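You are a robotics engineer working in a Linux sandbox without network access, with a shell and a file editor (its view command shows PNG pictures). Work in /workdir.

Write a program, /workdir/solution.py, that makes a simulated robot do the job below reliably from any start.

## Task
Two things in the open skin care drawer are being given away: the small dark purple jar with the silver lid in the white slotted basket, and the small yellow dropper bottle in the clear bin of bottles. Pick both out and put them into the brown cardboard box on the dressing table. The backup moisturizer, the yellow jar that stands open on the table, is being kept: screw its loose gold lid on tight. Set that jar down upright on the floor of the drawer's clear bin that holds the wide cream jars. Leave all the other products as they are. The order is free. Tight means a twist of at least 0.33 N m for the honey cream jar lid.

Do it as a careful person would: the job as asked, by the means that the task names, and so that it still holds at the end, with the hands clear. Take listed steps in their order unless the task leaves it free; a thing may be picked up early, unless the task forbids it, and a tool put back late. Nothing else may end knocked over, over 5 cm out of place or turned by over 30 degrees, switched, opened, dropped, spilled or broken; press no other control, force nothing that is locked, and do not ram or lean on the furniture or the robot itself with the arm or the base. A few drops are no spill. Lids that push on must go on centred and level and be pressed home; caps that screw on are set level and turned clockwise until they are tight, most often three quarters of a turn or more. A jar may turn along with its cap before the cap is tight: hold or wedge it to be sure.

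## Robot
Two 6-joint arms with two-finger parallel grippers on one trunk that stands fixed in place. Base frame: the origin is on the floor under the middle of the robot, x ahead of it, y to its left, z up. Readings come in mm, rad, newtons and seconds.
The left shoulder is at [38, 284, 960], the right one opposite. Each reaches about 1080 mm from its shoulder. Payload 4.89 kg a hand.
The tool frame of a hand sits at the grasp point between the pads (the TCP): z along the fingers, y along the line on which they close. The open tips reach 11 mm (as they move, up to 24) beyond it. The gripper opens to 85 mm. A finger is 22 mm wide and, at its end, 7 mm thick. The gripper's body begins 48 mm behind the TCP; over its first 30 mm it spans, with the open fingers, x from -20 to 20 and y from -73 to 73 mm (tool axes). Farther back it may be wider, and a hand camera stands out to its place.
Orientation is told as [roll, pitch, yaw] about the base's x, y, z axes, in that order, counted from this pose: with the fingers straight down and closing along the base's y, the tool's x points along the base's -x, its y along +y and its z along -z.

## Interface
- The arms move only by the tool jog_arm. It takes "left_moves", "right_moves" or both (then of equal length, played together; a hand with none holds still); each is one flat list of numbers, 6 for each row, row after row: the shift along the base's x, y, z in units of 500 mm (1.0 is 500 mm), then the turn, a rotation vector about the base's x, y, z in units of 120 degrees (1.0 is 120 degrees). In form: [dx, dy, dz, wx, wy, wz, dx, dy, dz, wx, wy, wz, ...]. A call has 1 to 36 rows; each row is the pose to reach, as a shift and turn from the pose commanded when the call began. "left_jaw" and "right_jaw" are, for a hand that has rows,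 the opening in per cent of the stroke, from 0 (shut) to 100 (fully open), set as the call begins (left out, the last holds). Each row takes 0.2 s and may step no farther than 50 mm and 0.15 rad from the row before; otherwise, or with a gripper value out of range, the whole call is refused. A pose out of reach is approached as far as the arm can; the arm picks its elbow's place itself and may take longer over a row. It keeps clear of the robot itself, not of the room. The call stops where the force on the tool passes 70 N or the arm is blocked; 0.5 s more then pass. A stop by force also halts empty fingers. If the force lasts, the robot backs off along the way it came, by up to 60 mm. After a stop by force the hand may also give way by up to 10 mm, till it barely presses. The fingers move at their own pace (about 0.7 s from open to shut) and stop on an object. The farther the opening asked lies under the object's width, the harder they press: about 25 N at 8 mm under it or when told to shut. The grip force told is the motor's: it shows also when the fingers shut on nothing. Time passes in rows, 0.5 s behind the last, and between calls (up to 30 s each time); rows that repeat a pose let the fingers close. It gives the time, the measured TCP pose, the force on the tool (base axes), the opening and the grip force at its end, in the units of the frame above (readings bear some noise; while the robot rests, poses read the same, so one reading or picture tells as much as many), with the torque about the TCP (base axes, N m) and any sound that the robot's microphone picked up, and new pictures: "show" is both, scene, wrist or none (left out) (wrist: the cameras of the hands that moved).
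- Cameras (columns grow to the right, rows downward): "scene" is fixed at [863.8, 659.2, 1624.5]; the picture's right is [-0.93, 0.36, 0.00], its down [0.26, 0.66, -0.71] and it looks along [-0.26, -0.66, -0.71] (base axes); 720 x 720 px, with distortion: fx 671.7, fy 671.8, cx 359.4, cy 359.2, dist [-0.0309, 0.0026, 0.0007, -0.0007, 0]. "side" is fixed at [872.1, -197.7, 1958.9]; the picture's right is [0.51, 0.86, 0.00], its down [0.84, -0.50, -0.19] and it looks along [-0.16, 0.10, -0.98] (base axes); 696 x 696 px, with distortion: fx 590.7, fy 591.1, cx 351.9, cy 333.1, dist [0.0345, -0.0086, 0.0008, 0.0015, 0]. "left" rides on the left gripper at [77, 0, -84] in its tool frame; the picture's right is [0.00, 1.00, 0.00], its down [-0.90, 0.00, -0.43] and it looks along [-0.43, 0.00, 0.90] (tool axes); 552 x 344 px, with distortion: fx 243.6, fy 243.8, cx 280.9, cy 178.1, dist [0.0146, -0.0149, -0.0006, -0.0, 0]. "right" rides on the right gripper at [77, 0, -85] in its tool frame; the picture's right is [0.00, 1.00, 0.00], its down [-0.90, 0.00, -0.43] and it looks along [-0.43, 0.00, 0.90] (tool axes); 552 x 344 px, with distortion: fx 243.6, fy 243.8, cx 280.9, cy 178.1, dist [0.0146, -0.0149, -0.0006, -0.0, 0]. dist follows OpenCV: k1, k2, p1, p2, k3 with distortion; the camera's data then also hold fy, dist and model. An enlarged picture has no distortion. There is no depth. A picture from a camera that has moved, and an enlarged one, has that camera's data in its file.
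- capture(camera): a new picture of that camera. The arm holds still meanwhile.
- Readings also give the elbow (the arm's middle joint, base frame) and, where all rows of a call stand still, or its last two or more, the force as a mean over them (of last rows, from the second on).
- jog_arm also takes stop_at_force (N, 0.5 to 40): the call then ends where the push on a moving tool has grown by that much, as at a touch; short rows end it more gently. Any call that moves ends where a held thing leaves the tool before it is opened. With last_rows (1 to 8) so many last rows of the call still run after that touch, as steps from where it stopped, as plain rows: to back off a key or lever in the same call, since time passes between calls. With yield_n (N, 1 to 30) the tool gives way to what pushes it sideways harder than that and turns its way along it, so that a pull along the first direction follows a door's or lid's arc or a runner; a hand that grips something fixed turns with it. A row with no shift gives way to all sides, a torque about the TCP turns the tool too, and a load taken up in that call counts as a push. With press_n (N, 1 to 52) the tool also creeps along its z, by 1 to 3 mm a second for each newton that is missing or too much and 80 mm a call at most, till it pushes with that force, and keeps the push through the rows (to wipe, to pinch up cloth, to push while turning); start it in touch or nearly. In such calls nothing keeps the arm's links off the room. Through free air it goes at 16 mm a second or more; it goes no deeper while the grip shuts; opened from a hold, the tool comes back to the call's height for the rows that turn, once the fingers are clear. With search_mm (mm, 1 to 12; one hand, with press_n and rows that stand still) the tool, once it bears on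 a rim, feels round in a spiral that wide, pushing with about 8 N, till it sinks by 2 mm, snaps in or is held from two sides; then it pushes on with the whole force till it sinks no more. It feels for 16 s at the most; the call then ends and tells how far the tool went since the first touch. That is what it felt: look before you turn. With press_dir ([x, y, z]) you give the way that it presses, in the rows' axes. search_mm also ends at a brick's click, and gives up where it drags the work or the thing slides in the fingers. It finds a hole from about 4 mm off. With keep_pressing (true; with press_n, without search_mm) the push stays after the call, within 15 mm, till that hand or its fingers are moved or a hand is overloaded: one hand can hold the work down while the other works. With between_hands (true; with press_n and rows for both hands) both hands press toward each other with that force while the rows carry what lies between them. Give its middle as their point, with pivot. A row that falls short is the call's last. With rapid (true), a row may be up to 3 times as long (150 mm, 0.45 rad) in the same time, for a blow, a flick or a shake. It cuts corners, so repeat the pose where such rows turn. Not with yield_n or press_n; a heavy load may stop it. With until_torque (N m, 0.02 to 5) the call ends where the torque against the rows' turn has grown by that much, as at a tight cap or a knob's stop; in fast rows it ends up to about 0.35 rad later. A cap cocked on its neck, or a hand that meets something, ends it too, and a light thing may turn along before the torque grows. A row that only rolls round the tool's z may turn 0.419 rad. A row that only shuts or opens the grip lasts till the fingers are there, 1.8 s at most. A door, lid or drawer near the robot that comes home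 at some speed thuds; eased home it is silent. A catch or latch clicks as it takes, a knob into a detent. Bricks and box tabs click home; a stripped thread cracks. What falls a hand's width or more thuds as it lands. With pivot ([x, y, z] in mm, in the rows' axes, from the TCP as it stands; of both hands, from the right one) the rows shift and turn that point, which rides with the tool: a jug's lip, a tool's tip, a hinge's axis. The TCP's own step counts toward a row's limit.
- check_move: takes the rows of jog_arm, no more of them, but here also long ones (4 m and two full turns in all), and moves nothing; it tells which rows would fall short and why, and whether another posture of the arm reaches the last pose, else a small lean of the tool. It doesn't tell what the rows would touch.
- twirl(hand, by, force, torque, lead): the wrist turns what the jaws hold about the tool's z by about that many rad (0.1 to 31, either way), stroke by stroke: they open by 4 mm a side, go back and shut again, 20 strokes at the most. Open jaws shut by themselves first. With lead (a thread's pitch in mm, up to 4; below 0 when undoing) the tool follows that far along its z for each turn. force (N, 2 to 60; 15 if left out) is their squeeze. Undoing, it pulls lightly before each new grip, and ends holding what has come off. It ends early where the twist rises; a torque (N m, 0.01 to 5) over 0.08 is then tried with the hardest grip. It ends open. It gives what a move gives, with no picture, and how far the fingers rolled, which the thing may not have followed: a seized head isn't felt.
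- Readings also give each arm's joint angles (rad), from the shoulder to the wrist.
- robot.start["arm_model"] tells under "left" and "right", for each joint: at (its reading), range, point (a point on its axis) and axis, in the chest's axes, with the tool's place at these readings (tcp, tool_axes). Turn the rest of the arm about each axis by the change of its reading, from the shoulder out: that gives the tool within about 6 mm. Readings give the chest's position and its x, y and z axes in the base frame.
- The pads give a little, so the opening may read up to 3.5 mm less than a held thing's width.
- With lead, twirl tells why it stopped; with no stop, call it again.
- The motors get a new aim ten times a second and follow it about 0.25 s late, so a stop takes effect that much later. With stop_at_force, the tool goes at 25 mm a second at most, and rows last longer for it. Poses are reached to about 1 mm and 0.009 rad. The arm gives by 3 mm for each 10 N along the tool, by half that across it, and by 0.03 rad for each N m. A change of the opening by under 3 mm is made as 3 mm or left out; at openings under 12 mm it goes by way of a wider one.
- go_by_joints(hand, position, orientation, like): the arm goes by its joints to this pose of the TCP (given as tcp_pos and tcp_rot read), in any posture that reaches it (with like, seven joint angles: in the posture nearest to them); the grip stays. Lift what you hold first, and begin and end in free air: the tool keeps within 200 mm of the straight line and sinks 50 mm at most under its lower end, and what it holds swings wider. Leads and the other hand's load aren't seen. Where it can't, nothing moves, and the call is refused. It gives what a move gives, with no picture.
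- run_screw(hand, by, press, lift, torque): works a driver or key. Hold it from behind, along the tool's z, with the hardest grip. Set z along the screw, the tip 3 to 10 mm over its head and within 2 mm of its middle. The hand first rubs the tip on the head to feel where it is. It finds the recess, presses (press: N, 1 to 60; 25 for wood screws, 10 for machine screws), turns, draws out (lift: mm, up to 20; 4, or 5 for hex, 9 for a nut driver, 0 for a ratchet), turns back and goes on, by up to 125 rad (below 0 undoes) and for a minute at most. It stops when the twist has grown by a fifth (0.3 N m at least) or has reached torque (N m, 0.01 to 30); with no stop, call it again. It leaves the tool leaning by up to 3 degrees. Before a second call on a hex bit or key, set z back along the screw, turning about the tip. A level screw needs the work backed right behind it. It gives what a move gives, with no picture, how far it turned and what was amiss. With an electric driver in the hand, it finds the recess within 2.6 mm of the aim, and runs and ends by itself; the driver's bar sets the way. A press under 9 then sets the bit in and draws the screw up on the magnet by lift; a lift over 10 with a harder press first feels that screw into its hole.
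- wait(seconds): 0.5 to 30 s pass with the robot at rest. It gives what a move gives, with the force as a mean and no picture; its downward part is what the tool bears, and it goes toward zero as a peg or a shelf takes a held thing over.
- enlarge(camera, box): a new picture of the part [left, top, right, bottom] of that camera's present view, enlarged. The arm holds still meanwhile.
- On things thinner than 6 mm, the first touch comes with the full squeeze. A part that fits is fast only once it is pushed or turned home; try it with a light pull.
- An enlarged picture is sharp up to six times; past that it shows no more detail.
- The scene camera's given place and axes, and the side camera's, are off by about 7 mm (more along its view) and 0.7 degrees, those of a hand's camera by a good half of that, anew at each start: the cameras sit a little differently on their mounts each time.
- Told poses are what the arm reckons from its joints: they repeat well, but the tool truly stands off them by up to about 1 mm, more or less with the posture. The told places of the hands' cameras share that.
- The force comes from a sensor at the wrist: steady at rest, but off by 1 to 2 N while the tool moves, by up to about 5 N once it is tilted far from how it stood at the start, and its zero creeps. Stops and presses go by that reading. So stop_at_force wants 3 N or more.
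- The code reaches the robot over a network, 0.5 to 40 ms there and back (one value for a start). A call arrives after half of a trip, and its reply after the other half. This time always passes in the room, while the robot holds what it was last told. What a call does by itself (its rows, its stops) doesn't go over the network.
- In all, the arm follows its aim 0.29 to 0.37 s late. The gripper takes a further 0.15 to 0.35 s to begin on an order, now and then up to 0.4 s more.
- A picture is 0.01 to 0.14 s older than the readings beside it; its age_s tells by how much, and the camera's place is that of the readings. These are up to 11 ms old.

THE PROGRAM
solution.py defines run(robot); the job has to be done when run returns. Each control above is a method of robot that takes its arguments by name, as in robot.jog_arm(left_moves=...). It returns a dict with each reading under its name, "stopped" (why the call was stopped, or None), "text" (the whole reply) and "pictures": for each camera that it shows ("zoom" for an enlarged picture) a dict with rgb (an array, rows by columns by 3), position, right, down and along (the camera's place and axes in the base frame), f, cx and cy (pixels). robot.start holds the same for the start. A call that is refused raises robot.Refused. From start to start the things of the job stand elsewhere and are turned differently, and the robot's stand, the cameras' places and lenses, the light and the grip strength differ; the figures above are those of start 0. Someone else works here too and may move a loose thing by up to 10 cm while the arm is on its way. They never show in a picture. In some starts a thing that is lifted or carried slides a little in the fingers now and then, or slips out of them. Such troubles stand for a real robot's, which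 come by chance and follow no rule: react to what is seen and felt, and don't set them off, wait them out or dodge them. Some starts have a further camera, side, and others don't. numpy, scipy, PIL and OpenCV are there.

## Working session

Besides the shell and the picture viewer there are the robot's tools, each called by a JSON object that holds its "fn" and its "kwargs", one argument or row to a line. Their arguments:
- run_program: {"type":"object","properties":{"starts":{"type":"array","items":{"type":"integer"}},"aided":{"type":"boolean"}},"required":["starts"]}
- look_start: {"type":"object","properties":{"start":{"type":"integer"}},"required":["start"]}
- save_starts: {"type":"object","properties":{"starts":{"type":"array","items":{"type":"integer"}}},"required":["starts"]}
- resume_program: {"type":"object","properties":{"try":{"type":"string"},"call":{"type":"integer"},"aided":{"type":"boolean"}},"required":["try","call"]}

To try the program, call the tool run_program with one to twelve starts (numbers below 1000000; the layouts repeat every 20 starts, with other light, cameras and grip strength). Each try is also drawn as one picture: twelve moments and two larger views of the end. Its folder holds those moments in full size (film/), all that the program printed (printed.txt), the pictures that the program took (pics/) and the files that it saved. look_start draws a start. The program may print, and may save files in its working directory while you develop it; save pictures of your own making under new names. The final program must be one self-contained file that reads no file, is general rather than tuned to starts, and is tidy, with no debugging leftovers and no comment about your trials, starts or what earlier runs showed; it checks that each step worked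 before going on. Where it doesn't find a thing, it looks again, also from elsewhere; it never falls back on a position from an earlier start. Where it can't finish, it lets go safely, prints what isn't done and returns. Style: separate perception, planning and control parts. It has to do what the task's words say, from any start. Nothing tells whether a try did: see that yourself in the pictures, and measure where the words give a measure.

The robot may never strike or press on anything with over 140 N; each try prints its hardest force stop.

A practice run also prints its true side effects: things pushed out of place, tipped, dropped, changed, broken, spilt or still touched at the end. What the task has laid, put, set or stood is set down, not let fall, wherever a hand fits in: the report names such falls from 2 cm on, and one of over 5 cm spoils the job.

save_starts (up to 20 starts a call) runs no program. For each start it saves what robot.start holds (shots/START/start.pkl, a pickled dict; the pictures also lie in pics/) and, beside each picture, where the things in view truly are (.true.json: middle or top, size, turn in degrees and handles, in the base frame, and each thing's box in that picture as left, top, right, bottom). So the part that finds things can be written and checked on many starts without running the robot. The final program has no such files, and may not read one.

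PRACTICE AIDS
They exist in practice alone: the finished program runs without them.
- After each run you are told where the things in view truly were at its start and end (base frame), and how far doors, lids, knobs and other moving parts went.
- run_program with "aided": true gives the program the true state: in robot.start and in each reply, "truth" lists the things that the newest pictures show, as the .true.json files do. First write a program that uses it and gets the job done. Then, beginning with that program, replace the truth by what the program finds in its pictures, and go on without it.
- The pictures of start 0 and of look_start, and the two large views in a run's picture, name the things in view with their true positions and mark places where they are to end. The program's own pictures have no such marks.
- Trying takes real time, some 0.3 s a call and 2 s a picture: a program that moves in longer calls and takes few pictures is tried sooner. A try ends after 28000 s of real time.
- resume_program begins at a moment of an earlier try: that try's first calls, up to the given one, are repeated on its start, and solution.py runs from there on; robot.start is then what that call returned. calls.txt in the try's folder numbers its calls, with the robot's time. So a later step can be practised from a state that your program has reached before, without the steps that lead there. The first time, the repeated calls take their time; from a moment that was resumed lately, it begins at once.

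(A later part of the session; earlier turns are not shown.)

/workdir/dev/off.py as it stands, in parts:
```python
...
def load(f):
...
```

```bash
cd /workdir; ls; ls src dev runs | head -100; wc -l src/*; cat src/a_head.py
```

```text
dev
pics
runs
shots
solution.py
src
start0
dev:
a.png
all_scene0.png
all_scene1.png
all_side0.png
all_side1.png
b.png
ba.py
base.py
cam.py
dsheet.py
off.py
sheet.py
t1.py
t10.py
t2.py
t3.py
t4.py
t5.py
t6.py
t7.py
t8.py
t9.py

runs:
002_start0
003_start0
004_start0
005_start10
006_start10
007_start10
008_start10
009_start10
010_start20
010_start21
010_start22
010_start23
010_start24
010_start25
010_start26
010_start27
010_start28
010_start29
011_start30
011_start31
012_start32
012_start33
012_start34
012_start35
012_start36
012_start37
012_start38
012_start39
012_start40
012_start41

src:
a_head.py
aided1.py
b_see.py
ctl0.py
  116 src/a_head.py
   97 src/aided1.py
  247 src/b_see.py
   69 src/ctl0.py
  529 total
"""Clears two products out of a skin care drawer into the give-away box, closes the open
jar on the table and stores it in the drawer's cream bin.

The parts, in order: geometry, perception, planning, control and the job itself.
Lengths are in mm and angles in rad, in the robot's base frame.
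"""
from dataclasses import dataclass, replace

import cv2
import numpy as np
from scipy import fft, ndimage, optimize
from scipy.spatial.transform import Rotation

# ======================================================================================
# Geometry: the furniture, the products and the hand
# ======================================================================================

TABLE_TOP = 760.0
COUNTER_TOP = 900.0
DRAWER_FLOOR = 733.0
DRAWER_WALL_TOP = 812.0
DRAWER_FRONT_TOP = 868.0
DRAWER_INNER_WIDTH = 301.0
DRAWER_WALL = 13.0
BIN_RIM = 783.0
BIN_SIZE = (148.0, 223.0)
BOX_FLOOR = 764.0
BOX_RIM = 850.0
BOX_SIZE = (240.0, 180.0)

FULL_OPENING = 85.0
CAMERA_BEHIND, CAMERA_ABOVE = 77.0, 84.0
FINGERS_DOWN = np.diag([-1.0, 1.0, -1.0])


class Trouble(Exception):
    """A step did not work."""


def heading(angle):
    return np.array([np.cos(angle), np.sin(angle)])


def bearing(vector):
    return float(np.arctan2(vector[1], vector[0]))


def distance(a, b):
    return float(np.linalg.norm(np.subtract(a, b)))


def lean_towards(direction, angle):
    """The turn that swings downward fingers by `angle` towards the bearing `direction`."""
    return angle * heading(direction - np.pi / 2)


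class Pose:
    """A pose of the TCP: a turn about the vertical, not wrapped, and then a lean."""

    def __init__(self, xy, z, yaw, lean=(0.0, 0.0)):
        self.xy = np.array(xy[:2], float)
        self.z, self.yaw = float(z), float(yaw)
        self.lean = np.array(lean, float)

    @property
    def position(self):
        return np.append(self.xy, self.z)

    @property
    def rotation(self):
        turn = Rotation.from_rotvec([*self.lean, 0.0]) * Rotation.from_rotvec([0, 0, self.yaw])
        return turn.as_matrix() @ FINGERS_DOWN

    def but(self, **changes):
        return Pose(**{**vars(self), **changes})

    def raised(self, height):
        return self.but(z=self.z + height)

    def towards(self, other, share):
        return Pose(**{k: v + share * (vars(other)[k] - v) for k, v in vars(self).items()})

    def place(self, tool_points):
        return self.position + tool_points @ self.rotation.T


@dataclass(frozen=True)
class Rectangle:
    """A level rectangle; the first of its two sizes lies along the bearing `yaw`."""
    centre: np.ndarray
    size: tuple
    yaw: float

    def depth(self, xy):
        """How far points lie inside; below zero outside."""
        offset = np.asarray(xy) - self.centre
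        return np.minimum(self.size[0] / 2 - np.abs(offset @ heading(self.yaw)),
                          self.size[1] / 2 - np.abs(offset @ heading(self.yaw + np.pi / 2)))


def tip_reach(opening):
    """How far the finger tips, which swing on a linkage, reach beyond the TCP."""
    return 11 + 52 * (np.sqrt(1 - ((opening / 2 - 4.6) / 57.15) ** 2) - 0.746)


def hand_blocks(opening):
    """The hand as convex blocks, each given by its corners in the tool frame."""
    tip, pad = tip_reach(opening), opening / 2
    finger = [[(11, pad, pad + 7, tip), (11, pad, pad + 14, tip - 7),
               (11, pad, pad + 14, tip - 38)],
              [(14, pad, pad + 14, tip - 41), (17, pad, pad + 34, tip - 53),
               (20, 0, max(pad + 32, 62), -50)]]
    blocks = [[(sx * x, sy * y, z) for x, inner, outer, z in block
               for y in (inner, outer) for sx in (-1, 1)] for block in finger for sy in (-1, 1)]
    blocks.append([(x, y, -50) for x in (-20, 20) for y in (-20, 20)])
    return [np.array(block, float) for block in blocks]
```

```bash
cd /workdir; cat src/b_see.py; cat dev/off.py; cat dev/dsheet.py
```

```text
# ======================================================================================
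# Perception: pictures, the cameras' calibration, and the search for outlines
# ======================================================================================

class Patch:
    """A level grid of points."""

    def __init__(self, centre, half, step):
        half = np.broadcast_to(half, 2)
        counts = np.ceil(half / step).astype(int)
        axes = [c + step * np.arange(-n, n + 1) for c, n in zip(centre, counts)]
        self.xy = np.stack(np.meshgrid(*axes, indexing="ij"), axis=-1)
        self.centre, self.step, self.shape = np.array(centre, float), step, self.xy.shape[:2]

    def at(self, height):
        return np.dstack([self.xy, np.full(self.shape, height)])

    def cells(self, xy):
        index = np.rint((xy - self.xy[0, 0]) / self.step).astype(int)
        index = np.clip(index, 0, np.array(self.shape) - 1)
        return index[..., 0], index[..., 1]

    def within(self, xy, radius):
        return np.linalg.norm(self.xy - xy, axis=-1) <= radius


class Eye:
    """What has been learnt about one hand's camera: its seat and its colour cast."""

    def __init__(self):
        self.shift, self.turn, self.cast = np.zeros(3), np.zeros(3), np.zeros(3, np.float32)

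    def calibrate(self, views):
        """Takes the grey of the room as white, and seats the camera so that rays meet."""
        greys = np.concatenate([v.levels[v.clear & (v.rgb.max(axis=2) < 245)] for v in views])
        self.cast = np.median(greys - greys[:, 1:2], axis=0)
        first, second, rays_a, rays_b = matched_rays(views)
        if len(first) < 60:
            raise Trouble("the pictures have too little in common to calibrate the camera")
        tools = np.array([v.tool for v in views])
        origins = np.array([v.told_origin for v in views])

        def misfit(seat):
            turns = tools @ Rotation.from_rotvec(seat[3:]).as_matrix() @ tools.transpose(0, 2, 1)
            places = origins + tools @ seat[:3]
            gap, range_a, range_b = ray_gaps(
                places[first], np.einsum("nij,nj->ni", turns[first], rays_a),
                places[second], np.einsum("nij,nj->ni", turns[second], rays_b))
            return np.r_[gap / (0.5 + 0.002 * np.hypot(range_a, range_b)), seat / spread]

        spread, seat = np.repeat([3.0, 0.006], 3), np.zeros(6)
        for tolerance in (5.0, 2.0, 1.0):
            seat = optimize.least_squares(misfit, seat, loss="cauchy", f_scale=tolerance,
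                                          x_scale=spread).x
        self.shift, self.turn = seat[:3], seat[3:]

    def level(self, seen_height, true_height):
        """Settles the camera's seat along the fingers from something of known height."""
        self.shift[2] += seen_height - true_height


class View:
    """One picture of a hand's camera."""

    def __init__(self, picture, eye, pose, opening):
        self.eye, self.tool, self.rgb = eye, pose.rotation, np.asarray(picture["rgb"], np.uint8)
        self.told_origin = np.array(picture["position"], float)
        self.told_axes = np.array([picture[k] for k in ("right", "down", "along")], float)
        self.focal = np.array([picture["f"], picture.get("fy", picture["f"])])
        self.middle = np.array([picture["cx"], picture["cy"]])
        self.distortion = np.array(picture.get("dist", np.zeros(5)), float)
        self.levels = np.log(self.rgb.astype(np.float32) + 8)
        hand = np.zeros(self.rgb.shape[:2], np.uint8)
        for block in hand_blocks(opening):
            corners = self.project(pose.place(block)).astype(np.int32)
            cv2.fillConvexPoly(hand, cv2.convexHull(corners), 1)
        self.clear = cv2.dilate(hand, np.ones((21, 21), np.uint8)) == 0

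    @property
    def origin(self):
        return self.told_origin + self.tool @ self.eye.shift

    @property
    def axes(self):
        turn = self.tool @ Rotation.from_rotvec(self.eye.turn).as_matrix() @ self.tool.T
        return self.told_axes @ turn.T

    def project(self, points):
        local = (points - self.origin) @ self.axes.T
        depth = np.maximum(local[..., 2], 1.0)
        x, y = local[..., 0] / depth, local[..., 1] / depth
        k1, k2, p1, p2, k3 = self.distortion
        r2 = np.minimum(x * x + y * y, 2.2)
        gain = 1 + r2 * (k1 + r2 * (k2 + r2 * k3))
        bent = np.stack([x * gain + 2 * p1 * x * y + p2 * (r2 + 2 * x * x),
                         y * gain + 2 * p2 * x * y + p1 * (r2 + 2 * y * y)], axis=-1)
        return (bent * self.focal + self.middle).astype(np.float32)

    def told_rays(self, pixels):
        matrix = np.vstack([np.c_[np.diag(self.focal), self.middle], [0, 0, 1]])
        flat = cv2.undistortPoints(np.float64(pixels)[:, None], matrix, self.distortion)[:, 0]
        rays = np.c_[flat, np.ones(len(flat))] @ self.told_axes
        return rays / np.linalg.norm(rays, axis=1, keepdims=True)

    def sample(self, points):
        """White-balanced log colours at a grid of points, and which of them are in view."""
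        pixels = self.project(points)
        levels = cv2.remap(self.levels, pixels, None, cv2.INTER_LINEAR,
                           borderMode=cv2.BORDER_REPLICATE)
        seen = cv2.remap(self.clear.astype(np.uint8), pixels, None, cv2.INTER_NEAREST)
        return levels - self.eye.cast, seen > 0


def ray_gaps(origin_a, rays_a, origin_b, rays_b):
    """How far pairs of rays miss each other, and how far along each they come closest."""
    base, normal = origin_b - origin_a, np.cross(rays_a, rays_b)
    square = np.sum(normal ** 2, axis=-1) + 1e-12
    return (np.sum(base * normal, axis=-1) / np.sqrt(square),
            np.sum(np.cross(base, rays_b) * normal, axis=-1) / square,
            np.sum(np.cross(base, rays_a) * normal, axis=-1) / square)


def matched_rays(views):
    """Pairs of rays from two views that show the same detail, with the views' numbers."""
    sift = cv2.SIFT_create(contrastThreshold=0.01, enable_precise_upscale=True)
    features, pairs = [], []
    for view in views:
        grey = cv2.cvtColor(view.rgb, cv2.COLOR_RGB2GRAY)
        points, descriptors = sift.detectAndCompute(grey, view.clear.astype(np.uint8))
        features.append((view.told_rays([p.pt for p in points]), descriptors))
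    for a in range(len(views)):
        for b in range(a):
            found = cv2.BFMatcher().knnMatch(features[a][1], features[b][1], k=2)
            found = [best for best, rival in found if best.distance < 0.8 * rival.distance]
            rays_a = features[a][0][[m.queryIdx for m in found]]
            rays_b = features[b][0][[m.trainIdx for m in found]]
            gap, range_a, range_b = ray_gaps(views[a].told_origin, rays_a,
                                             views[b].told_origin, rays_b)
            height = views[a].told_origin[2] + range_a * rays_a[:, 2]
            good = ((np.abs(gap) < 12 + 0.02 * range_a) & (np.minimum(range_a, range_b) > 130)
                    & (height > -150) & (height < COUNTER_TOP + 20)
                    & (np.sum(rays_a * rays_b, axis=1) < np.cos(0.03)))
            pairs.append((np.full(good.sum(), a), np.full(good.sum(), b),
                          rays_a[good], rays_b[good]))
    return [np.concatenate(column) for column in zip(*pairs)]


def hue_and_chroma(levels):
    """Hue in degrees (0 lemon, 45 brown, 90 magenta red, 180 blue) and its strength."""
    red, blue = levels[..., 0] - levels[..., 1], levels[..., 2] - levels[..., 1]
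    return np.degrees(np.arctan2(red, -blue)), np.hypot(red, blue)


def colour(hues, chromas):
    def test(levels):
        hue, chroma = hue_and_chroma(levels)
        return ((hue >= hues[0]) & (hue <= hues[1])
                & (chroma >= chromas[0]) & (chroma <= chromas[1]))
    return test


GREY = colour((-180, 180), (0.0, 0.12))
YELLOW = colour((-15, 31), (0.12, 9.0))
AMBER = colour((5, 33), (0.42, 9.0))
CARDBOARD = colour((32, 50), (0.28, 0.8))
WOOD = colour((38, 66), (0.12, 0.36))
PURPLE = colour((135, 180), (0.11, 9.0))


def coverage(views, patch, height, test):
    """For each point of a level patch, the share of views in which it has a colour."""
    hits, count = np.zeros(patch.shape), np.zeros(patch.shape)
    for view in views:
        levels, seen = view.sample(patch.at(height))
        hits += seen & test(cv2.GaussianBlur(levels, (0, 0), 0.8))
        count += seen
    return hits / np.maximum(count, 1), count > 0


def edge_field(views, patch, height):
    """The edges at one height on which the views agree, as squared complex normals."""
    total, count = np.zeros(patch.shape, np.complex64), np.zeros(patch.shape, np.float32)
    points = patch.at(height)
    for view in views:
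        levels, seen = view.sample(points)
        seen = cv2.erode(seen.astype(np.uint8), np.ones((5, 5), np.uint8))
        levels = cv2.GaussianBlur(levels, (0, 0), 0.7)
        slope = cv2.Sobel(levels, cv2.CV_32F, 0, 1) + 1j * cv2.Sobel(levels, cv2.CV_32F, 1, 0)
        edges = (slope * slope).sum(axis=2) / 192
        strength = np.abs(edges)
        around = cv2.GaussianBlur(strength, (0, 0), max(2.5, 2.0 / patch.step))
        total += seen * edges / (strength + 0.7 * around + 1e-4 * min(patch.step, 1.0))
        count += seen
    return total / np.maximum(count + 0.25, 1.25) * 1.25


def circle(radius):
    """An outline: its points and their normals, as complex numbers."""
    normals = np.exp(2j * np.pi * np.arange(240) / 240)
    return radius * normals, normals


def stroke(start, end):
    points = np.linspace(start, end, int(2 * abs(end - start)) + 2)
    return points, np.full(len(points), 1j * (end - start) / abs(end - start))


def joined(outlines, yaw=0.0):
    return tuple(np.concatenate(column) * np.exp(1j * yaw) for column in zip(*outlines))


def frame(size, yaw, corner=0.0):
    """The straight sides of a rectangle with rounded corners."""
    x, y = size[0] / 2, size[1] / 2
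    return joined([stroke(s * x - 1j * (y - corner), s * x + 1j * (y - corner)) for s in (-1, 1)]
                  + [stroke(corner - x + 1j * s * y, x - corner + 1j * s * y) for s in (-1, 1)],
                  yaw)


def outline_scores(views, patch, heights, outlines):
    """How well each outline, centred on each point of the patch at each height, lies on edges."""
    extent = np.max([[np.abs(p.real).max(), np.abs(p.imag).max()] for p, _ in outlines], axis=0)
    border = np.ceil(extent / patch.step).astype(int) + 3
    wide = Patch(patch.centre, (np.array(patch.shape) // 2 + border - 0.5) * patch.step,
                 patch.step)
    shape = [fft.next_fast_len(n) for n in wide.shape]
    kernels = []
    for points, normals in outlines:
        kernel, cells = np.zeros(shape, np.complex64), points / patch.step
        rows, columns = np.floor(cells.real).astype(int), np.floor(cells.imag).astype(int)
        for i, j in np.ndindex(2, 2):
            share = (1 - abs(rows + i - cells.real)) * (1 - abs(columns + j - cells.imag))
            np.add.at(kernel, (rows + i, columns + j), share * normals ** 2 / len(points))
        kernels.append(np.conj(fft.fft2(kernel)))
    inner = tuple(slice(b, b + n) for b, n in zip(border, patch.shape))
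    scores = np.empty((len(heights), len(outlines), *patch.shape), np.float32)
    for h, height in enumerate(heights):
        spectrum = fft.fft2(edge_field(views, wide, height), shape)
        for k, kernel in enumerate(kernels):
            scores[h, k] = fft.ifft2(spectrum * kernel).real[inner]
    return scores


def peak(scores):
    return np.unravel_index(np.argmax(scores), scores.shape)
import pickle,glob,sys,time,numpy as np
np.set_printoptions(suppress=True,precision=2,linewidth=200,legacy='1.25')
for _f in sorted(glob.glob('/workdir/src/[a-d]_*.py')): exec(compile(open(_f).read(),_f,'exec'))
sys.path.insert(0,'/workdir/dev')
from dsheet import sheet
J,L,P,Y,B='honey cream jar','honey cream jar lid','retinol cream jar','glow oil bottle','give-away box'
class TP:
    def __init__(s,t): s.position,s.rotation=t
    def place(s,p): return s.position+p@s.rotation.T
def load(f):
    D,T=pickle.load(open(f,'rb')); eyes={'left':Eye(),'right':Eye()}; V=[]
    for d in D:
        v=View(d,eyes[d['side']],TP(d['tcp']),d['width']); v.tag,v.truth,v.side=d['tag'],d['truth'],d['side']; V.append(v)
    R=[v for v in V if v.tag in('Ra','Rb','Rc','Rd')]; Lv=[v for v in V if v.tag in('L0','L1','L2','L3','L4')]
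    eyes['left'].calibrate(Lv); eyes['right'].calibrate(R)
    T0={}
    for v in V[:9][::-1]: T0.update(v.truth)
    o=np.array(T0['cream bin'].get('top',T0['cream bin'].get('centre'))[:2])
    return V,R,Lv,T0,o
RUNS=sorted(glob.glob('/workdir/runs/012_start*/data.pkl'))
import pickle,sys,numpy as np,cv2
def sheet(items,out,cols,w=450):
    ims=[]
    for name,im in items:
        im=cv2.resize(np.ascontiguousarray(im[...,::-1]),(w,int(im.shape[0]*w/im.shape[1])),interpolation=cv2.INTER_AREA); cv2.putText(im,name,(3,12),0,.45,(0,0,255),1); ims.append(im)
    h=max(i.shape[0] for i in ims); ims=[np.pad(i,((0,h-i.shape[0]),(0,0),(0,0))) for i in ims]
    while len(ims)%cols: ims.append(ims[0]*0)
    cv2.imwrite(out,np.vstack([np.hstack(ims[i:i+cols]) for i in range(0,len(ims),cols)]))
if __name__=='__main__':
    D,T=pickle.load(open(sys.argv[1]+'/data.pkl','rb')); a,b=(int(sys.argv[2]),int(sys.argv[3])) if len(sys.argv)>2 else (0,99)
    sheet([(f"{i} {d['tag']}",d['rgb']) for i,d in enumerate(D) if a<=i<b],'dev/a.png',5,400)
```

```bash
cd /workdir; cat src/ctl0.py; cat src/aided1.py
```

```text
import numpy as np, pickle, cv2
from dataclasses import dataclass, field, replace
from scipy.spatial.transform import Rotation
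DOWN = np.diag([-1.0, 1.0, -1.0])
def heading(a): return np.array([np.cos(a), np.sin(a)])
class Pose:
    def __init__(self, xy, z, yaw, lean=(0.0, 0.0)):
        self.position = np.array([xy[0], xy[1], z], float)
        self.yaw = float(yaw)
        self.lean = np.array(lean, float)
    @property
    def rotation(self):
        return (Rotation.from_rotvec([*self.lean, 0.0]) * Rotation.from_rotvec([0, 0, self.yaw])).as_matrix() @ DOWN
    @property
    def xy(self): return self.position[:2]
    @property
    def z(self): return self.position[2]
    def at(self, xy=None, z=None, yaw=None):
        return Pose(self.xy if xy is None else xy, self.z if z is None else z, self.yaw if yaw is None else yaw, self.lean)
    def towards(self, other, s):
        p = self.position + s * (other.position - self.position)
        return Pose(p, p[2], self.yaw + s * (other.yaw - self.yaw), self.lean + s * (other.lean - self.lean))
def lean_along(a, angle): return angle * np.array([np.sin(a), -np.cos(a)])
def tip(w): return 11+57.15*(np.sqrt(1-((w/2-4.6)/57.15)**2)-0.746)*13/14.3
class Trouble(Exception): pass
LOG=open('log.txt','w')
def log(*a): print(*a,file=LOG,flush=True)
class Arm:
    def __init__(self, robot, side, readings):
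        self.robot, self.side, self.readings = robot, side, readings
        self.sign = 1 if side == "left" else -1
        self.base = np.array(robot.start["arm_model"][side]["point"][0][:2])
    def read(self, name): return np.array(self.readings[f"{self.side}_{name}"], float)
    @property
    def pose(self):
        turn = Rotation.from_euler("xyz", self.read("tcp_rot"))
        up = turn.apply([0, 0, 1.0])
        axis = np.array([-up[1], up[0]])
        lean = axis * np.arccos(np.clip(up[2], -1, 1)) / max(np.linalg.norm(axis), 1e-9)
        yaw = (Rotation.from_rotvec([*-lean, 0]) * turn).as_rotvec()[2]
        q = self.read("joint angles")
        yaw += 2 * np.pi * np.round((self.sign * (q[6] - q[0]) - yaw) / (2 * np.pi))
        p = self.read("tcp_pos")
        return Pose(p, p[2], yaw, lean)
    def mid_yaw(self, xy):
        d = np.asarray(xy) - self.base
        return np.arctan2(d[1], d[0]) + self.sign * np.arcsin(138 / np.linalg.norm(d))
    def jog(self, rows, opening=None, **o):
        if opening is not None: o[f"{self.side}_jaw"] = float(np.clip(opening / 0.85, 0, 100))
        r = self.robot.jog_arm(**{f"{self.side}_moves": np.ravel(rows).tolist()}, **o)
        self.readings.update(r)
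        extra=[l for l in r['text'].split('\n') if l and not l.startswith(('left','right','chest','time'))]
        log(r['time'],self.side,len(rows),o,self.read('tcp_pos'),round(self.pose.yaw,3),self.pose.lean.round(3),'w',self.read('width'),'g',self.read('grasp_force'),'F',self.read('wrist_force'),'T',self.read('wrist_torque'),r['stopped'],extra)
        return r["stopped"]
    def move(self, *goals, opening=None, pace=40.0, spin=0.14, **o):
        path = [self.pose]
        for g in goals:
            a = path[-1]
            n = int(np.ceil(max(np.linalg.norm(g.position - a.position) / pace, (abs(g.yaw - a.yaw) + np.linalg.norm(g.lean - a.lean)) / spin, 1)))
            path += [a.towards(g, k / n) for k in range(1, n + 1)]
        if not o: path += [path[-1]] * 2
        for i in range(0, len(path) - 1, 36):
            a = path[i]
            rows = [np.r_[(p.position - a.position) / 500, Rotation.from_matrix(p.rotation @ a.rotation.T).as_rotvec() / np.radians(120)] for p in path[i + 1:i + 37]]
            s = self.jog(rows, opening, **o)
            if s: return s
        e=np.linalg.norm(self.pose.position-goals[-1].position); ey=abs(self.pose.yaw-goals[-1].yaw)
        if e>3 or ey>.03: log('   SHORT',round(e,1),round(ey,2))
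    def jaw(self, w): return self.jog(np.zeros((1, 6)), w)
J,L,P,Y,B='honey cream jar','honey cream jar lid','retinol cream jar','glow oil bottle','give-away box'
def run(robot):
    D=[]; T={t['name']:t for t in robot.start['truth']}
    try: job(robot,D,T)
    except Trouble as e: print('TROUBLE',e); log('TROUBLE',e)
    pickle.dump((D,T),open('data.pkl','wb'))
def job(robot,D,T):
    rd=dict(robot.start); l=Arm(robot,'left',rd); r=Arm(robot,'right',rd)
    def snap(a,tag):
        rep=robot.capture(camera=a.side); seen={t['name']:t for t in rep.get('truth',[])}
        for n in (J,L,P,Y,B):
            if n in seen and n in T and np.linalg.norm(np.array(seen[n]['centre'])-T[n]['centre'])>3: log('   truth',tag,n,T[n]['centre'],'->',seen[n]['centre'],seen[n].get('tilt'))
        T.update(seen)
        p=rep['pictures'][a.side]; D.append(dict(p,tag=tag,side=a.side,tcp=(a.pose.position,a.pose.rotation),width=float(a.read('width')),truth=seen))
    def xy(n): return np.array(T[n]['centre'][:2])
    def look(a,tag,pose): a.move(pose); snap(a,tag)
    def over(point,z,yaw,ahead=0.19,level=780): return Pose(np.array(point)+heading(yaw)*(77-ahead*(z+84-level)),z,yaw)
    LP=Pose((480,430),1100,0); RP=Pose((520,-420),1100,0)
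    l.move(LP)
    look(r,'Ra',Pose((740,-50),1100,0)); look(r,'Rd',Pose((760,-80),1060,-1.5))
    look(r,'Rb',Pose((740,-400),1100,0)); look(r,'Rc',Pose((780,-330),1060,1.5))
    r.move(RP)
    look(l,'L0',Pose((600,300),1120,0))
    o=np.array(T['cream bin']['top'][:2]); c=o+[75,-30]
    for k,yaw in enumerate((-1.5,0,1.5,2.8)): look(l,f'L{k+1}',over(c,1030,yaw,0.27))
    l.move(LP)
    def carry(a,n,*goals,**o):
        w=float(a.read('width')); s=a.move(*goals,**o)
        if (s and 'stop_at_force' not in o) or abs(a.read('width')-w)>3:
            print('LOST',n,s,a.pose.position,rd['text'][-200:]); rd.update(robot.wait(seconds=1.5)); snap(a,'lost'); 
            rep=robot.capture(camera='scene')
            print([ (t['centre'],t['tilt']) for t in rep['truth'] if t['name']==n], 'tcp',a.pose.position,a.read('width'))
            a.move(a.pose.at(z=a.pose.z+60),opening=85); snap(a,'lost2'); print(T[n]['centre'],T[n]['tilt'])
            raise Trouble('lost '+n)
        return s
    def pick(a,n,yaw,tipz,w,op,up):
        z=tipz+tip(w)
        for k in range(4):
            p=xy(n); d=p-a.base; ex=max(0,np.linalg.norm(d)-860); az=np.arctan2(d[1],d[0])
            lean=lean_along(az,ex/240); y=az if ex>0 and n==J else yaw
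            if n!=J: lean=(0,0)
            g=Pose(p,z,y,lean)
            a.move(g.at(z=max(z+90,a.pose.z*0+900 if n in(P,Y) else 0)),opening=op); snap(a,'hover '+n)
            if np.linalg.norm(xy(n)-p)>2: print('MOVED before hover',n,p,xy(n)); continue
            a.move(g.at(z=z+45)); s=a.move(g,stop_at_force=6)
            if s: print('BLOCKED',n,s); snap(a,'blocked'); a.move(g.at(z=z+90)); snap(a,'blocked2'); continue
            a.jaw(0)
            if abs(a.read('width')-w)>3.5: print('MISSED',n,a.read('width')); a.jaw(op); a.move(g.at(z=z+90)); snap(a,'missed'); continue
            if up: 
                carry(a,n,g.at(z=z+up),pace=15); snap(a,'held '+n)
                log('   in hand',n,np.array(T[n]['centre'])-a.pose.position,T[n]['tilt'])
            return g
        raise Trouble('pick '+n)
    def put(a,n,g,op):
        carry(a,n,g.at(z=a.pose.z),pace=30); snap(a,'over '+n); log('   in hand',n,np.array(T[n]['centre'])-a.pose.position,T[n]['tilt'])
        carry(a,n,g.at(z=g.z+15),pace=25)
        s=carry(a,n,g.at(z=g.z-6),stop_at_force=4); log('   touch',n,a.pose.z-g.z,s)
        if abs(a.pose.z-g.z)>3: print('touch',n,round(a.pose.z-g.z,1))
        if op: a.jaw(op)
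    W=o+[157,-330]
    g=pick(r,J,1.57,774,62,80,50)
    put(r,J,g.at(xy=W),76)
    r.move(r.pose.at(z=850)); y=r.pose.yaw
    g=Pose(W,774+tip(62),y-1.57 if y>0.8 else y+1.57); r.move(g.at(z=850)); snap(r,'centre'); r.move(g,stop_at_force=6); r.jaw(0); r.jaw(76); r.move(g.at(z=880)); snap(r,'centred')
    log('   jar off',xy(J)-W)
    g=pick(r,L,0.0 if T[B]['centre'][1]<xy(L)[1]-230 else -1.57,762,62,78,70)
    y0=r.mid_yaw(W)+2.3
    put(r,L,Pose(W,815,y0),0)
    z0=r.pose.z; s=r.move(r.pose.at(yaw=y0-5),press_n=7,until_torque=0.3); log('   sank',z0-r.pose.z,s)
    r.jaw(76); r.move(r.pose.at(z=900)); snap(r,'lidded'); log('   lidded',T[L]['centre'],T[L]['tilt'],T[J]['centre'])
    be=np.radians(15); u=heading(be); W=xy(J)
    hold=Pose(W-9*u,778,be,lean_along(be,np.radians(75)))
    r.move(Pose(W-100*u,900,be),hold.at(xy=hold.xy-90*u,z=888),opening=85)
    r.move(hold.at(xy=hold.xy-90*u)); snap(r,'hold'); s=r.move(hold,stop_at_force=6); r.jaw(0)
    if s or abs(r.read('width')-62)>3: raise Trouble('hold')
    g=Pose(W,794+tip(62),be+.6); l.move(g.at(z=1000),opening=74); l.move(g.at(z=900)); snap(l,'tighten'); l.move(g.at(z=840)); 
    for k in range(8):
        l.move(g,stop_at_force=6); t0=l.read('wrist_torque')[2]; l.jaw(0)
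        s=l.move(g.at(yaw=be-.6),spin=0.04,until_torque=0.5)
        l.jaw(74)
        if s: break
    l.move(l.pose.at(z=900)); snap(l,'tight'); log('   tight',T[L]['centre'],(T[L]['yaw']-T[J]['yaw'])%360)
    r.jaw(85); r.move(hold.at(xy=hold.xy-100*u)); r.move(hold.at(xy=hold.xy-120*u+[0,-100],z=950),RP)
    g=pick(l,J,0.3,782,62,78,85)
    S=o+[-33,41]; carry(l,J,Pose(S+[70,-20],l.pose.z,1.5),pace=30)
    put(l,J,Pose(S,g.z-26,2.9),69); l.move(l.pose.at(z=920)); snap(l,'binned')
    for n,yaw,w,tipz,op,foot,dy in ((P,-1.57,42,786,56,758,-45),(Y,0.12,21,779,31,733,45)):
        l.move(l.pose.at(z=920))
        l.move(over(xy(n),920,yaw+1.2,0.05),opening=85); snap(l,'vert '+n); look(l,'vert '+n,over(xy(n),900,yaw,0.05))
        g=pick(l,n,yaw,tipz,w,op,845-foot)
        S=o+[160,-310]
        put(l,n,Pose(S,g.z+760-foot,0),op+10); l.move(l.pose.at(z=920)); snap(l,'relay '+n); l.move(Pose((600,330),1000,0))
        r.move(Pose(S,920,0)); g=pick(r,n,0,tipz+760-foot,w,op+15,105)
        a=np.radians(T[B]['yaw']); yb=(a+np.pi/2)%np.pi-np.pi/2
        put(r,n,Pose(xy(B)+dy*heading(a),g.z+4,yb),op); r.move(r.pose.at(z=950)); snap(r,'boxed '+n)
    r.move(RP); l.move(LP)
    print('done',rd['time'])
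```

```bash
cd /workdir; python dev/dsheet.py runs/012_start35 0 25; python - <<'E'
import pickle
D,T=pickle.load(open('/workdir/runs/012_start35/data.pkl','rb'))
for k,t in T.items(): print(k,{a:b for a,b in t.items() if a not in('name','box')})
E
```

```text
retinol cream jar {'centre': [804.0, -544.0, 785.0], 'size': [41.0, 40.0, 42.0], 'yaw': 174.0, 'tilt': 0, 'foot_top_z': [764.0, 805.0]}
give-away box {'centre': [809.0, -500.0, 805.0], 'size': [240.0, 180.0, 90.0], 'yaw': 84.0, 'tilt': 0, 'foot_top_z': [760.0, 850.0]}
glow oil bottle {'centre': [813.0, -456.0, 787.0], 'size': [38.0, 38.0, 47.0], 'yaw': -14.0, 'tilt': 0, 'foot_top_z': [764.0, 811.0]}
honey cream jar {'centre': [536.0, 376.0, 753.0], 'size': [62.0, 61.0, 40.0], 'yaw': -80.0, 'tilt': 0, 'foot_top_z': [733.0, 773.0]}
cream bin {'top': [568.0, 335.0, 734.0], 'size': [217.0, 143.0], 'yaw': -90.0}
rose lotion bottle cap {'centre': [619.0, 246.0, 807.0], 'size': [21.0, 21.0, 22.0], 'yaw': -90.0, 'tilt': 0, 'foot_top_z': [796.0, 817.0]}
renewing serum bottle dropper {'centre': [672.0, 248.0, 786.0], 'size': [22.0, 22.0, 87.0], 'yaw': -90.0, 'tilt': 0, 'foot_top_z': [743.0, 830.0]}
vitamin serum bottle cap {'centre': [671.0, 283.0, 802.0], 'size': [23.0, 23.0, 40.0], 'yaw': -90.0, 'tilt': 0, 'foot_top_z': [782.0, 821.0]}
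essence bottle cap {'centre': [715.0, 251.0, 809.0], 'size': [31.0, 31.0, 42.0], 'yaw': -90.0, 'tilt': 0, 'foot_top_z': [788.0, 829.0]}
neck cream jar lid {'centre': [527.0, 260.0, 790.0], 'size': [59.0, 59.0, 16.0], 'yaw': -90.0, 'tilt': 0, 'foot_top_z': [782.0, 798.0]}
retinol cream jar lid {'centre': [804.0, -544.0, 799.0], 'size': [42.0, 42.0, 19.0], 'yaw': 174.0, 'tilt': 0, 'foot_top_z': [790.0, 809.0]}
day lotion bottle cap {'centre': [731.0, 342.0, 813.0], 'size': [32.0, 32.0, 35.0], 'yaw': -90.0, 'tilt': 0, 'foot_top_z': [796.0, 830.0]}
lip scrub jar lid {'centre': [642.0, 197.0, 775.0], 'size': [34.0, 34.0, 11.0], 'yaw': 111.0, 'tilt': 22, 'foot_top_z': [761.0, 788.0]}
peptide serum bottle dropper {'centre': [718.0, 295.0, 783.0], 'size': [23.0, 23.0, 81.0], 'yaw': -90.0, 'tilt': 0, 'foot_top_z': [743.0, 823.0]}
rose lotion bottle {'centre': [619.0, 246.0, 768.0], 'size': [35.0, 35.0, 69.0], 'yaw': -90.0, 'tilt': 0, 'foot_top_z': [733.0, 802.0]}
cream spatula {'centre': [600.0, 356.0, 780.0], 'size': [10.0, 48.0, 2.0], 'yaw': -62.0, 'tilt': 0, 'foot_top_z': [779.0, 781.0]}
barrier cream jar lid {'centre': [596.0, 415.0, 776.0], 'size': [53.0, 53.0, 17.0], 'yaw': -90.0, 'tilt': 0, 'foot_top_z': [767.0, 784.0]}
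honey cream jar lid {'centre': [536.0, 376.0, 771.0], 'size': [62.0, 62.0, 12.0], 'yaw': -140.0, 'tilt': 0, 'foot_top_z': [765.0, 777.0]}
plumping cream jar lid {'centre': [600.0, 356.0, 771.0], 'size': [60.0, 60.0, 17.0], 'yaw': -90.0, 'tilt': 0, 'foot_top_z': [762.0, 779.0]}
barrier cream jar {'centre': [596.0, 415.0, 757.0], 'size': [52.0, 51.0, 47.0], 'yaw': -90.0, 'tilt': 0, 'foot_top_z': [733.0, 780.0]}
plumping cream jar {'centre': [600.0, 356.0, 755.0], 'size': [58.0, 57.0, 42.0], 'yaw': -90.0, 'tilt': 0, 'foot_top_z': [733.0, 776.0]}
neck cream jar {'centre': [527.0, 260.0, 764.0], 'size': [58.0, 57.0, 62.0], 'yaw': -90.0, 'tilt': 0, 'foot_top_z': [733.0, 795.0]}
day cream jar lid {'centre': [831.0, 405.0, 768.0], 'size': [55.0, 55.0, 14.0], 'yaw': -75.0, 'tilt': 0, 'foot_top_z': [761.0, 775.0]}
sleep cream jar lid {'centre': [1010.0, -55.0, 797.0], 'size': [60.0, 60.0, 17.0], 'yaw': -132.0, 'tilt': 0, 'foot_top_z': [789.0, 806.0]}
day cream jar {'centre': [985.0, 25.0, 781.0], 'size': [59.0, 58.0, 42.0], 'yaw': -40.0, 'tilt': 0, 'foot_top_z': [760.0, 801.0]}
lip balm stick cap {'centre': [990.0, -390.0, 816.0], 'size': [17.0, 17.0, 27.0], 'yaw': -90.0, 'tilt': 0, 'foot_top_z': [802.0, 829.0]}
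expired clay mask jar lid {'centre': [990.0, -310.0, 798.0], 'size': [58.0, 58.0, 15.0], 'yaw': -90.0, 'tilt': 0, 'foot_top_z': [791.0, 806.0]}
lip balm stick {'centre': [990.0, -390.0, 792.0], 'size': [17.0, 17.0, 64.0], 'yaw': -90.0, 'tilt': 0, 'foot_top_z': [760.0, 824.0]}
expired clay mask jar {'centre': [990.0, -310.0, 781.0], 'size': [58.0, 57.0, 42.0], 'yaw': -90.0, 'tilt': 0, 'foot_top_z': [760.0, 802.0]}
face lotion bottle cap {'centre': [1084.0, -304.0, 882.0], 'size': [25.0, 25.0, 30.0], 'yaw': -42.0, 'tilt': 0, 'foot_top_z': [867.0, 897.0]}
face mist bottle cap {'centre': [745.0, 426.0, 801.0], 'size': [24.0, 24.0, 24.0], 'yaw': -50.0, 'tilt': 0, 'foot_top_z': [789.0, 812.0]}
calming serum bottle dropper {'centre': [758.0, 296.0, 774.0], 'size': [22.0, 22.0, 63.0], 'yaw': -90.0, 'tilt': 0, 'foot_top_z': [743.0, 805.0]}
vitamin serum bottle {'centre': [671.0, 283.0, 762.0], 'size': [33.0, 33.0, 57.0], 'yaw': -90.0, 'tilt': 0, 'foot_top_z': [733.0, 790.0]}
black serum bottle dropper {'centre': [768.0, 249.0, 781.0], 'size': [26.0, 26.0, 76.0], 'yaw': -89.0, 'tilt': 0, 'foot_top_z': [743.0, 818.0]}
eye cream jar lid {'centre': [799.0, 171.0, 756.0], 'size': [36.0, 36.0, 13.0], 'yaw': -90.0, 'tilt': 0, 'foot_top_z': [750.0, 763.0]}
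lip mask jar lid {'centre': [762.0, 189.0, 764.0], 'size': [45.0, 45.0, 22.0], 'yaw': -90.0, 'tilt': 0, 'foot_top_z': [753.0, 775.0]}
lip mask jar {'centre': [762.0, 189.0, 747.0], 'size': [42.0, 41.0, 34.0], 'yaw': -90.0, 'tilt': 0, 'foot_top_z': [730.0, 764.0]}
eye balm jar lid {'centre': [708.0, 191.0, 753.0], 'size': [42.0, 42.0, 10.0], 'yaw': -90.0, 'tilt': 0, 'foot_top_z': [748.0, 758.0]}
eye balm jar {'centre': [708.0, 191.0, 744.0], 'size': [41.0, 41.0, 22.0], 'yaw': -90.0, 'tilt': 0, 'foot_top_z': [733.0, 755.0]}
night cream jar lid {'centre': [828.0, 215.0, 763.0], 'size': [64.0, 64.0, 15.0], 'yaw': -90.0, 'tilt': 0, 'foot_top_z': [756.0, 771.0]}
lip balm tin lid {'centre': [664.0, 181.0, 746.0], 'size': [41.0, 41.0, 7.0], 'yaw': -90.0, 'tilt': 0, 'foot_top_z': [742.0, 749.0]}
lip balm tin {'centre': [664.0, 181.0, 740.0], 'size': [45.0, 44.0, 12.0], 'yaw': -90.0, 'tilt': 0, 'foot_top_z': [733.0, 746.0]}
night cream jar {'centre': [828.0, 215.0, 749.0], 'size': [62.0, 61.0, 38.0], 'yaw': -90.0, 'tilt': 0, 'foot_top_z': [730.0, 767.0]}
long lip serum pen cap {'centre': [605.0, 164.0, 753.0], 'size': [14.0, 14.0, 30.0], 'yaw': -93.0, 'tilt': 90, 'foot_top_z': [743.0, 763.0]}
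aloe cream jar lid {'centre': [1010.0, -220.0, 803.0], 'size': [58.0, 58.0, 19.0], 'yaw': -15.0, 'tilt': 0, 'foot_top_z': [794.0, 813.0]}
shea butter jar lid {'centre': [1028.0, -161.0, 795.0], 'size': [44.0, 44.0, 12.0], 'yaw': -16.0, 'tilt': 0, 'foot_top_z': [789.0, 801.0]}
sleep cream jar {'centre': [1010.0, -55.0, 781.0], 'size': [60.0, 59.0, 42.0], 'yaw': -132.0, 'tilt': 0, 'foot_top_z': [760.0, 802.0]}
aloe cream jar {'centre': [1010.0, -220.0, 782.0], 'size': [58.0, 57.0, 44.0], 'yaw': -15.0, 'tilt': 0, 'foot_top_z': [760.0, 804.0]}
shea butter jar {'centre': [1028.0, -161.0, 779.0], 'size': [44.0, 43.0, 37.0], 'yaw': -16.0, 'tilt': 0, 'foot_top_z': [760.0, 797.0]}
eye patches carton {'centre': [1068.0, -96.0, 819.0], 'size': [53.0, 40.0, 118.0], 'yaw': -53.0, 'tilt': 0, 'foot_top_z': [760.0, 878.0]}
lip primer stick {'centre': [550.0, 165.0, 740.0], 'size': [13.0, 13.0, 69.0], 'yaw': 89.0, 'tilt': 90, 'foot_top_z': [731.0, 749.0]}
long lip serum pen {'centre': [559.0, 166.0, 753.0], 'size': [14.0, 14.0, 113.0], 'yaw': -93.0, 'tilt': 90, 'foot_top_z': [743.0, 763.0]}
slotted basket {'centre': [615.0, 186.0, 755.0], 'size': [69.0, 250.0, 51.0], 'yaw': -90.0, 'tilt': 0, 'foot_top_z': [730.0, 781.0]}
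hand balm pot lid {'centre': [608.0, 190.0, 753.0], 'size': [40.0, 40.0, 15.0], 'yaw': -90.0, 'tilt': 0, 'foot_top_z': [745.0, 760.0]}
lip scrub jar {'centre': [646.0, 195.0, 763.0], 'size': [42.0, 41.0, 28.0], 'yaw': 111.0, 'tilt': 22, 'foot_top_z': [739.0, 787.0]}
skin care drawer {'centre': [636.0, 302.0, 755.0], 'handles': [[429.0, 295.0, 773.0]], 'moves': 'slides', 'axis': [-1.0, 0.0, 0.0], 'now': 445.0, 'shut_open': [0.0, 445.0]}
eye cream jar {'centre': [799.0, 171.0, 745.0], 'size': [35.0, 34.0, 30.0], 'yaw': -90.0, 'tilt': 0, 'foot_top_z': [730.0, 759.0]}
black serum bottle {'centre': [768.0, 249.0, 763.0], 'size': [38.0, 38.0, 59.0], 'yaw': -89.0, 'tilt': 0, 'foot_top_z': [733.0, 792.0]}
night serum bottle cap {'centre': [778.0, 425.0, 800.0], 'size': [29.0, 29.0, 33.0], 'yaw': -60.0, 'tilt': 0, 'foot_top_z': [784.0, 816.0]}
cleansing oil bottle cap {'centre': [767.0, 385.0, 792.0], 'size': [24.0, 24.0, 31.0], 'yaw': -70.0, 'tilt': 0, 'foot_top_z': [777.0, 807.0]}
glow oil bottle dropper {'centre': [813.0, -456.0, 805.0], 'size': [21.0, 21.0, 63.0], 'yaw': -14.0, 'tilt': 0, 'foot_top_z': [773.0, 836.0]}
night serum bottle {'centre': [778.0, 425.0, 763.0], 'size': [30.0, 30.0, 59.0], 'yaw': -60.0, 'tilt': 0, 'foot_top_z': [733.0, 792.0]}
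face mist bottle {'centre': [745.0, 426.0, 765.0], 'size': [31.0, 31.0, 62.0], 'yaw': -50.0, 'tilt': 0, 'foot_top_z': [733.0, 796.0]}
cleansing oil bottle {'centre': [767.0, 385.0, 759.0], 'size': [39.0, 39.0, 52.0], 'yaw': -70.0, 'tilt': 0, 'foot_top_z': [733.0, 785.0]}
day lotion bottle {'centre': [731.0, 342.0, 769.0], 'size': [31.0, 31.0, 71.0], 'yaw': -90.0, 'tilt': 0, 'foot_top_z': [733.0, 804.0]}
water gel jar lid {'centre': [827.0, 347.0, 757.0], 'size': [55.0, 55.0, 13.0], 'yaw': -90.0, 'tilt': 0, 'foot_top_z': [751.0, 764.0]}
firming cream jar lid {'centre': [831.0, 285.0, 760.0], 'size': [62.0, 62.0, 17.0], 'yaw': -90.0, 'tilt': 0, 'foot_top_z': [752.0, 769.0]}
water gel jar {'centre': [827.0, 347.0, 745.0], 'size': [53.0, 52.0, 30.0], 'yaw': -90.0, 'tilt': 0, 'foot_top_z': [730.0, 760.0]}
```

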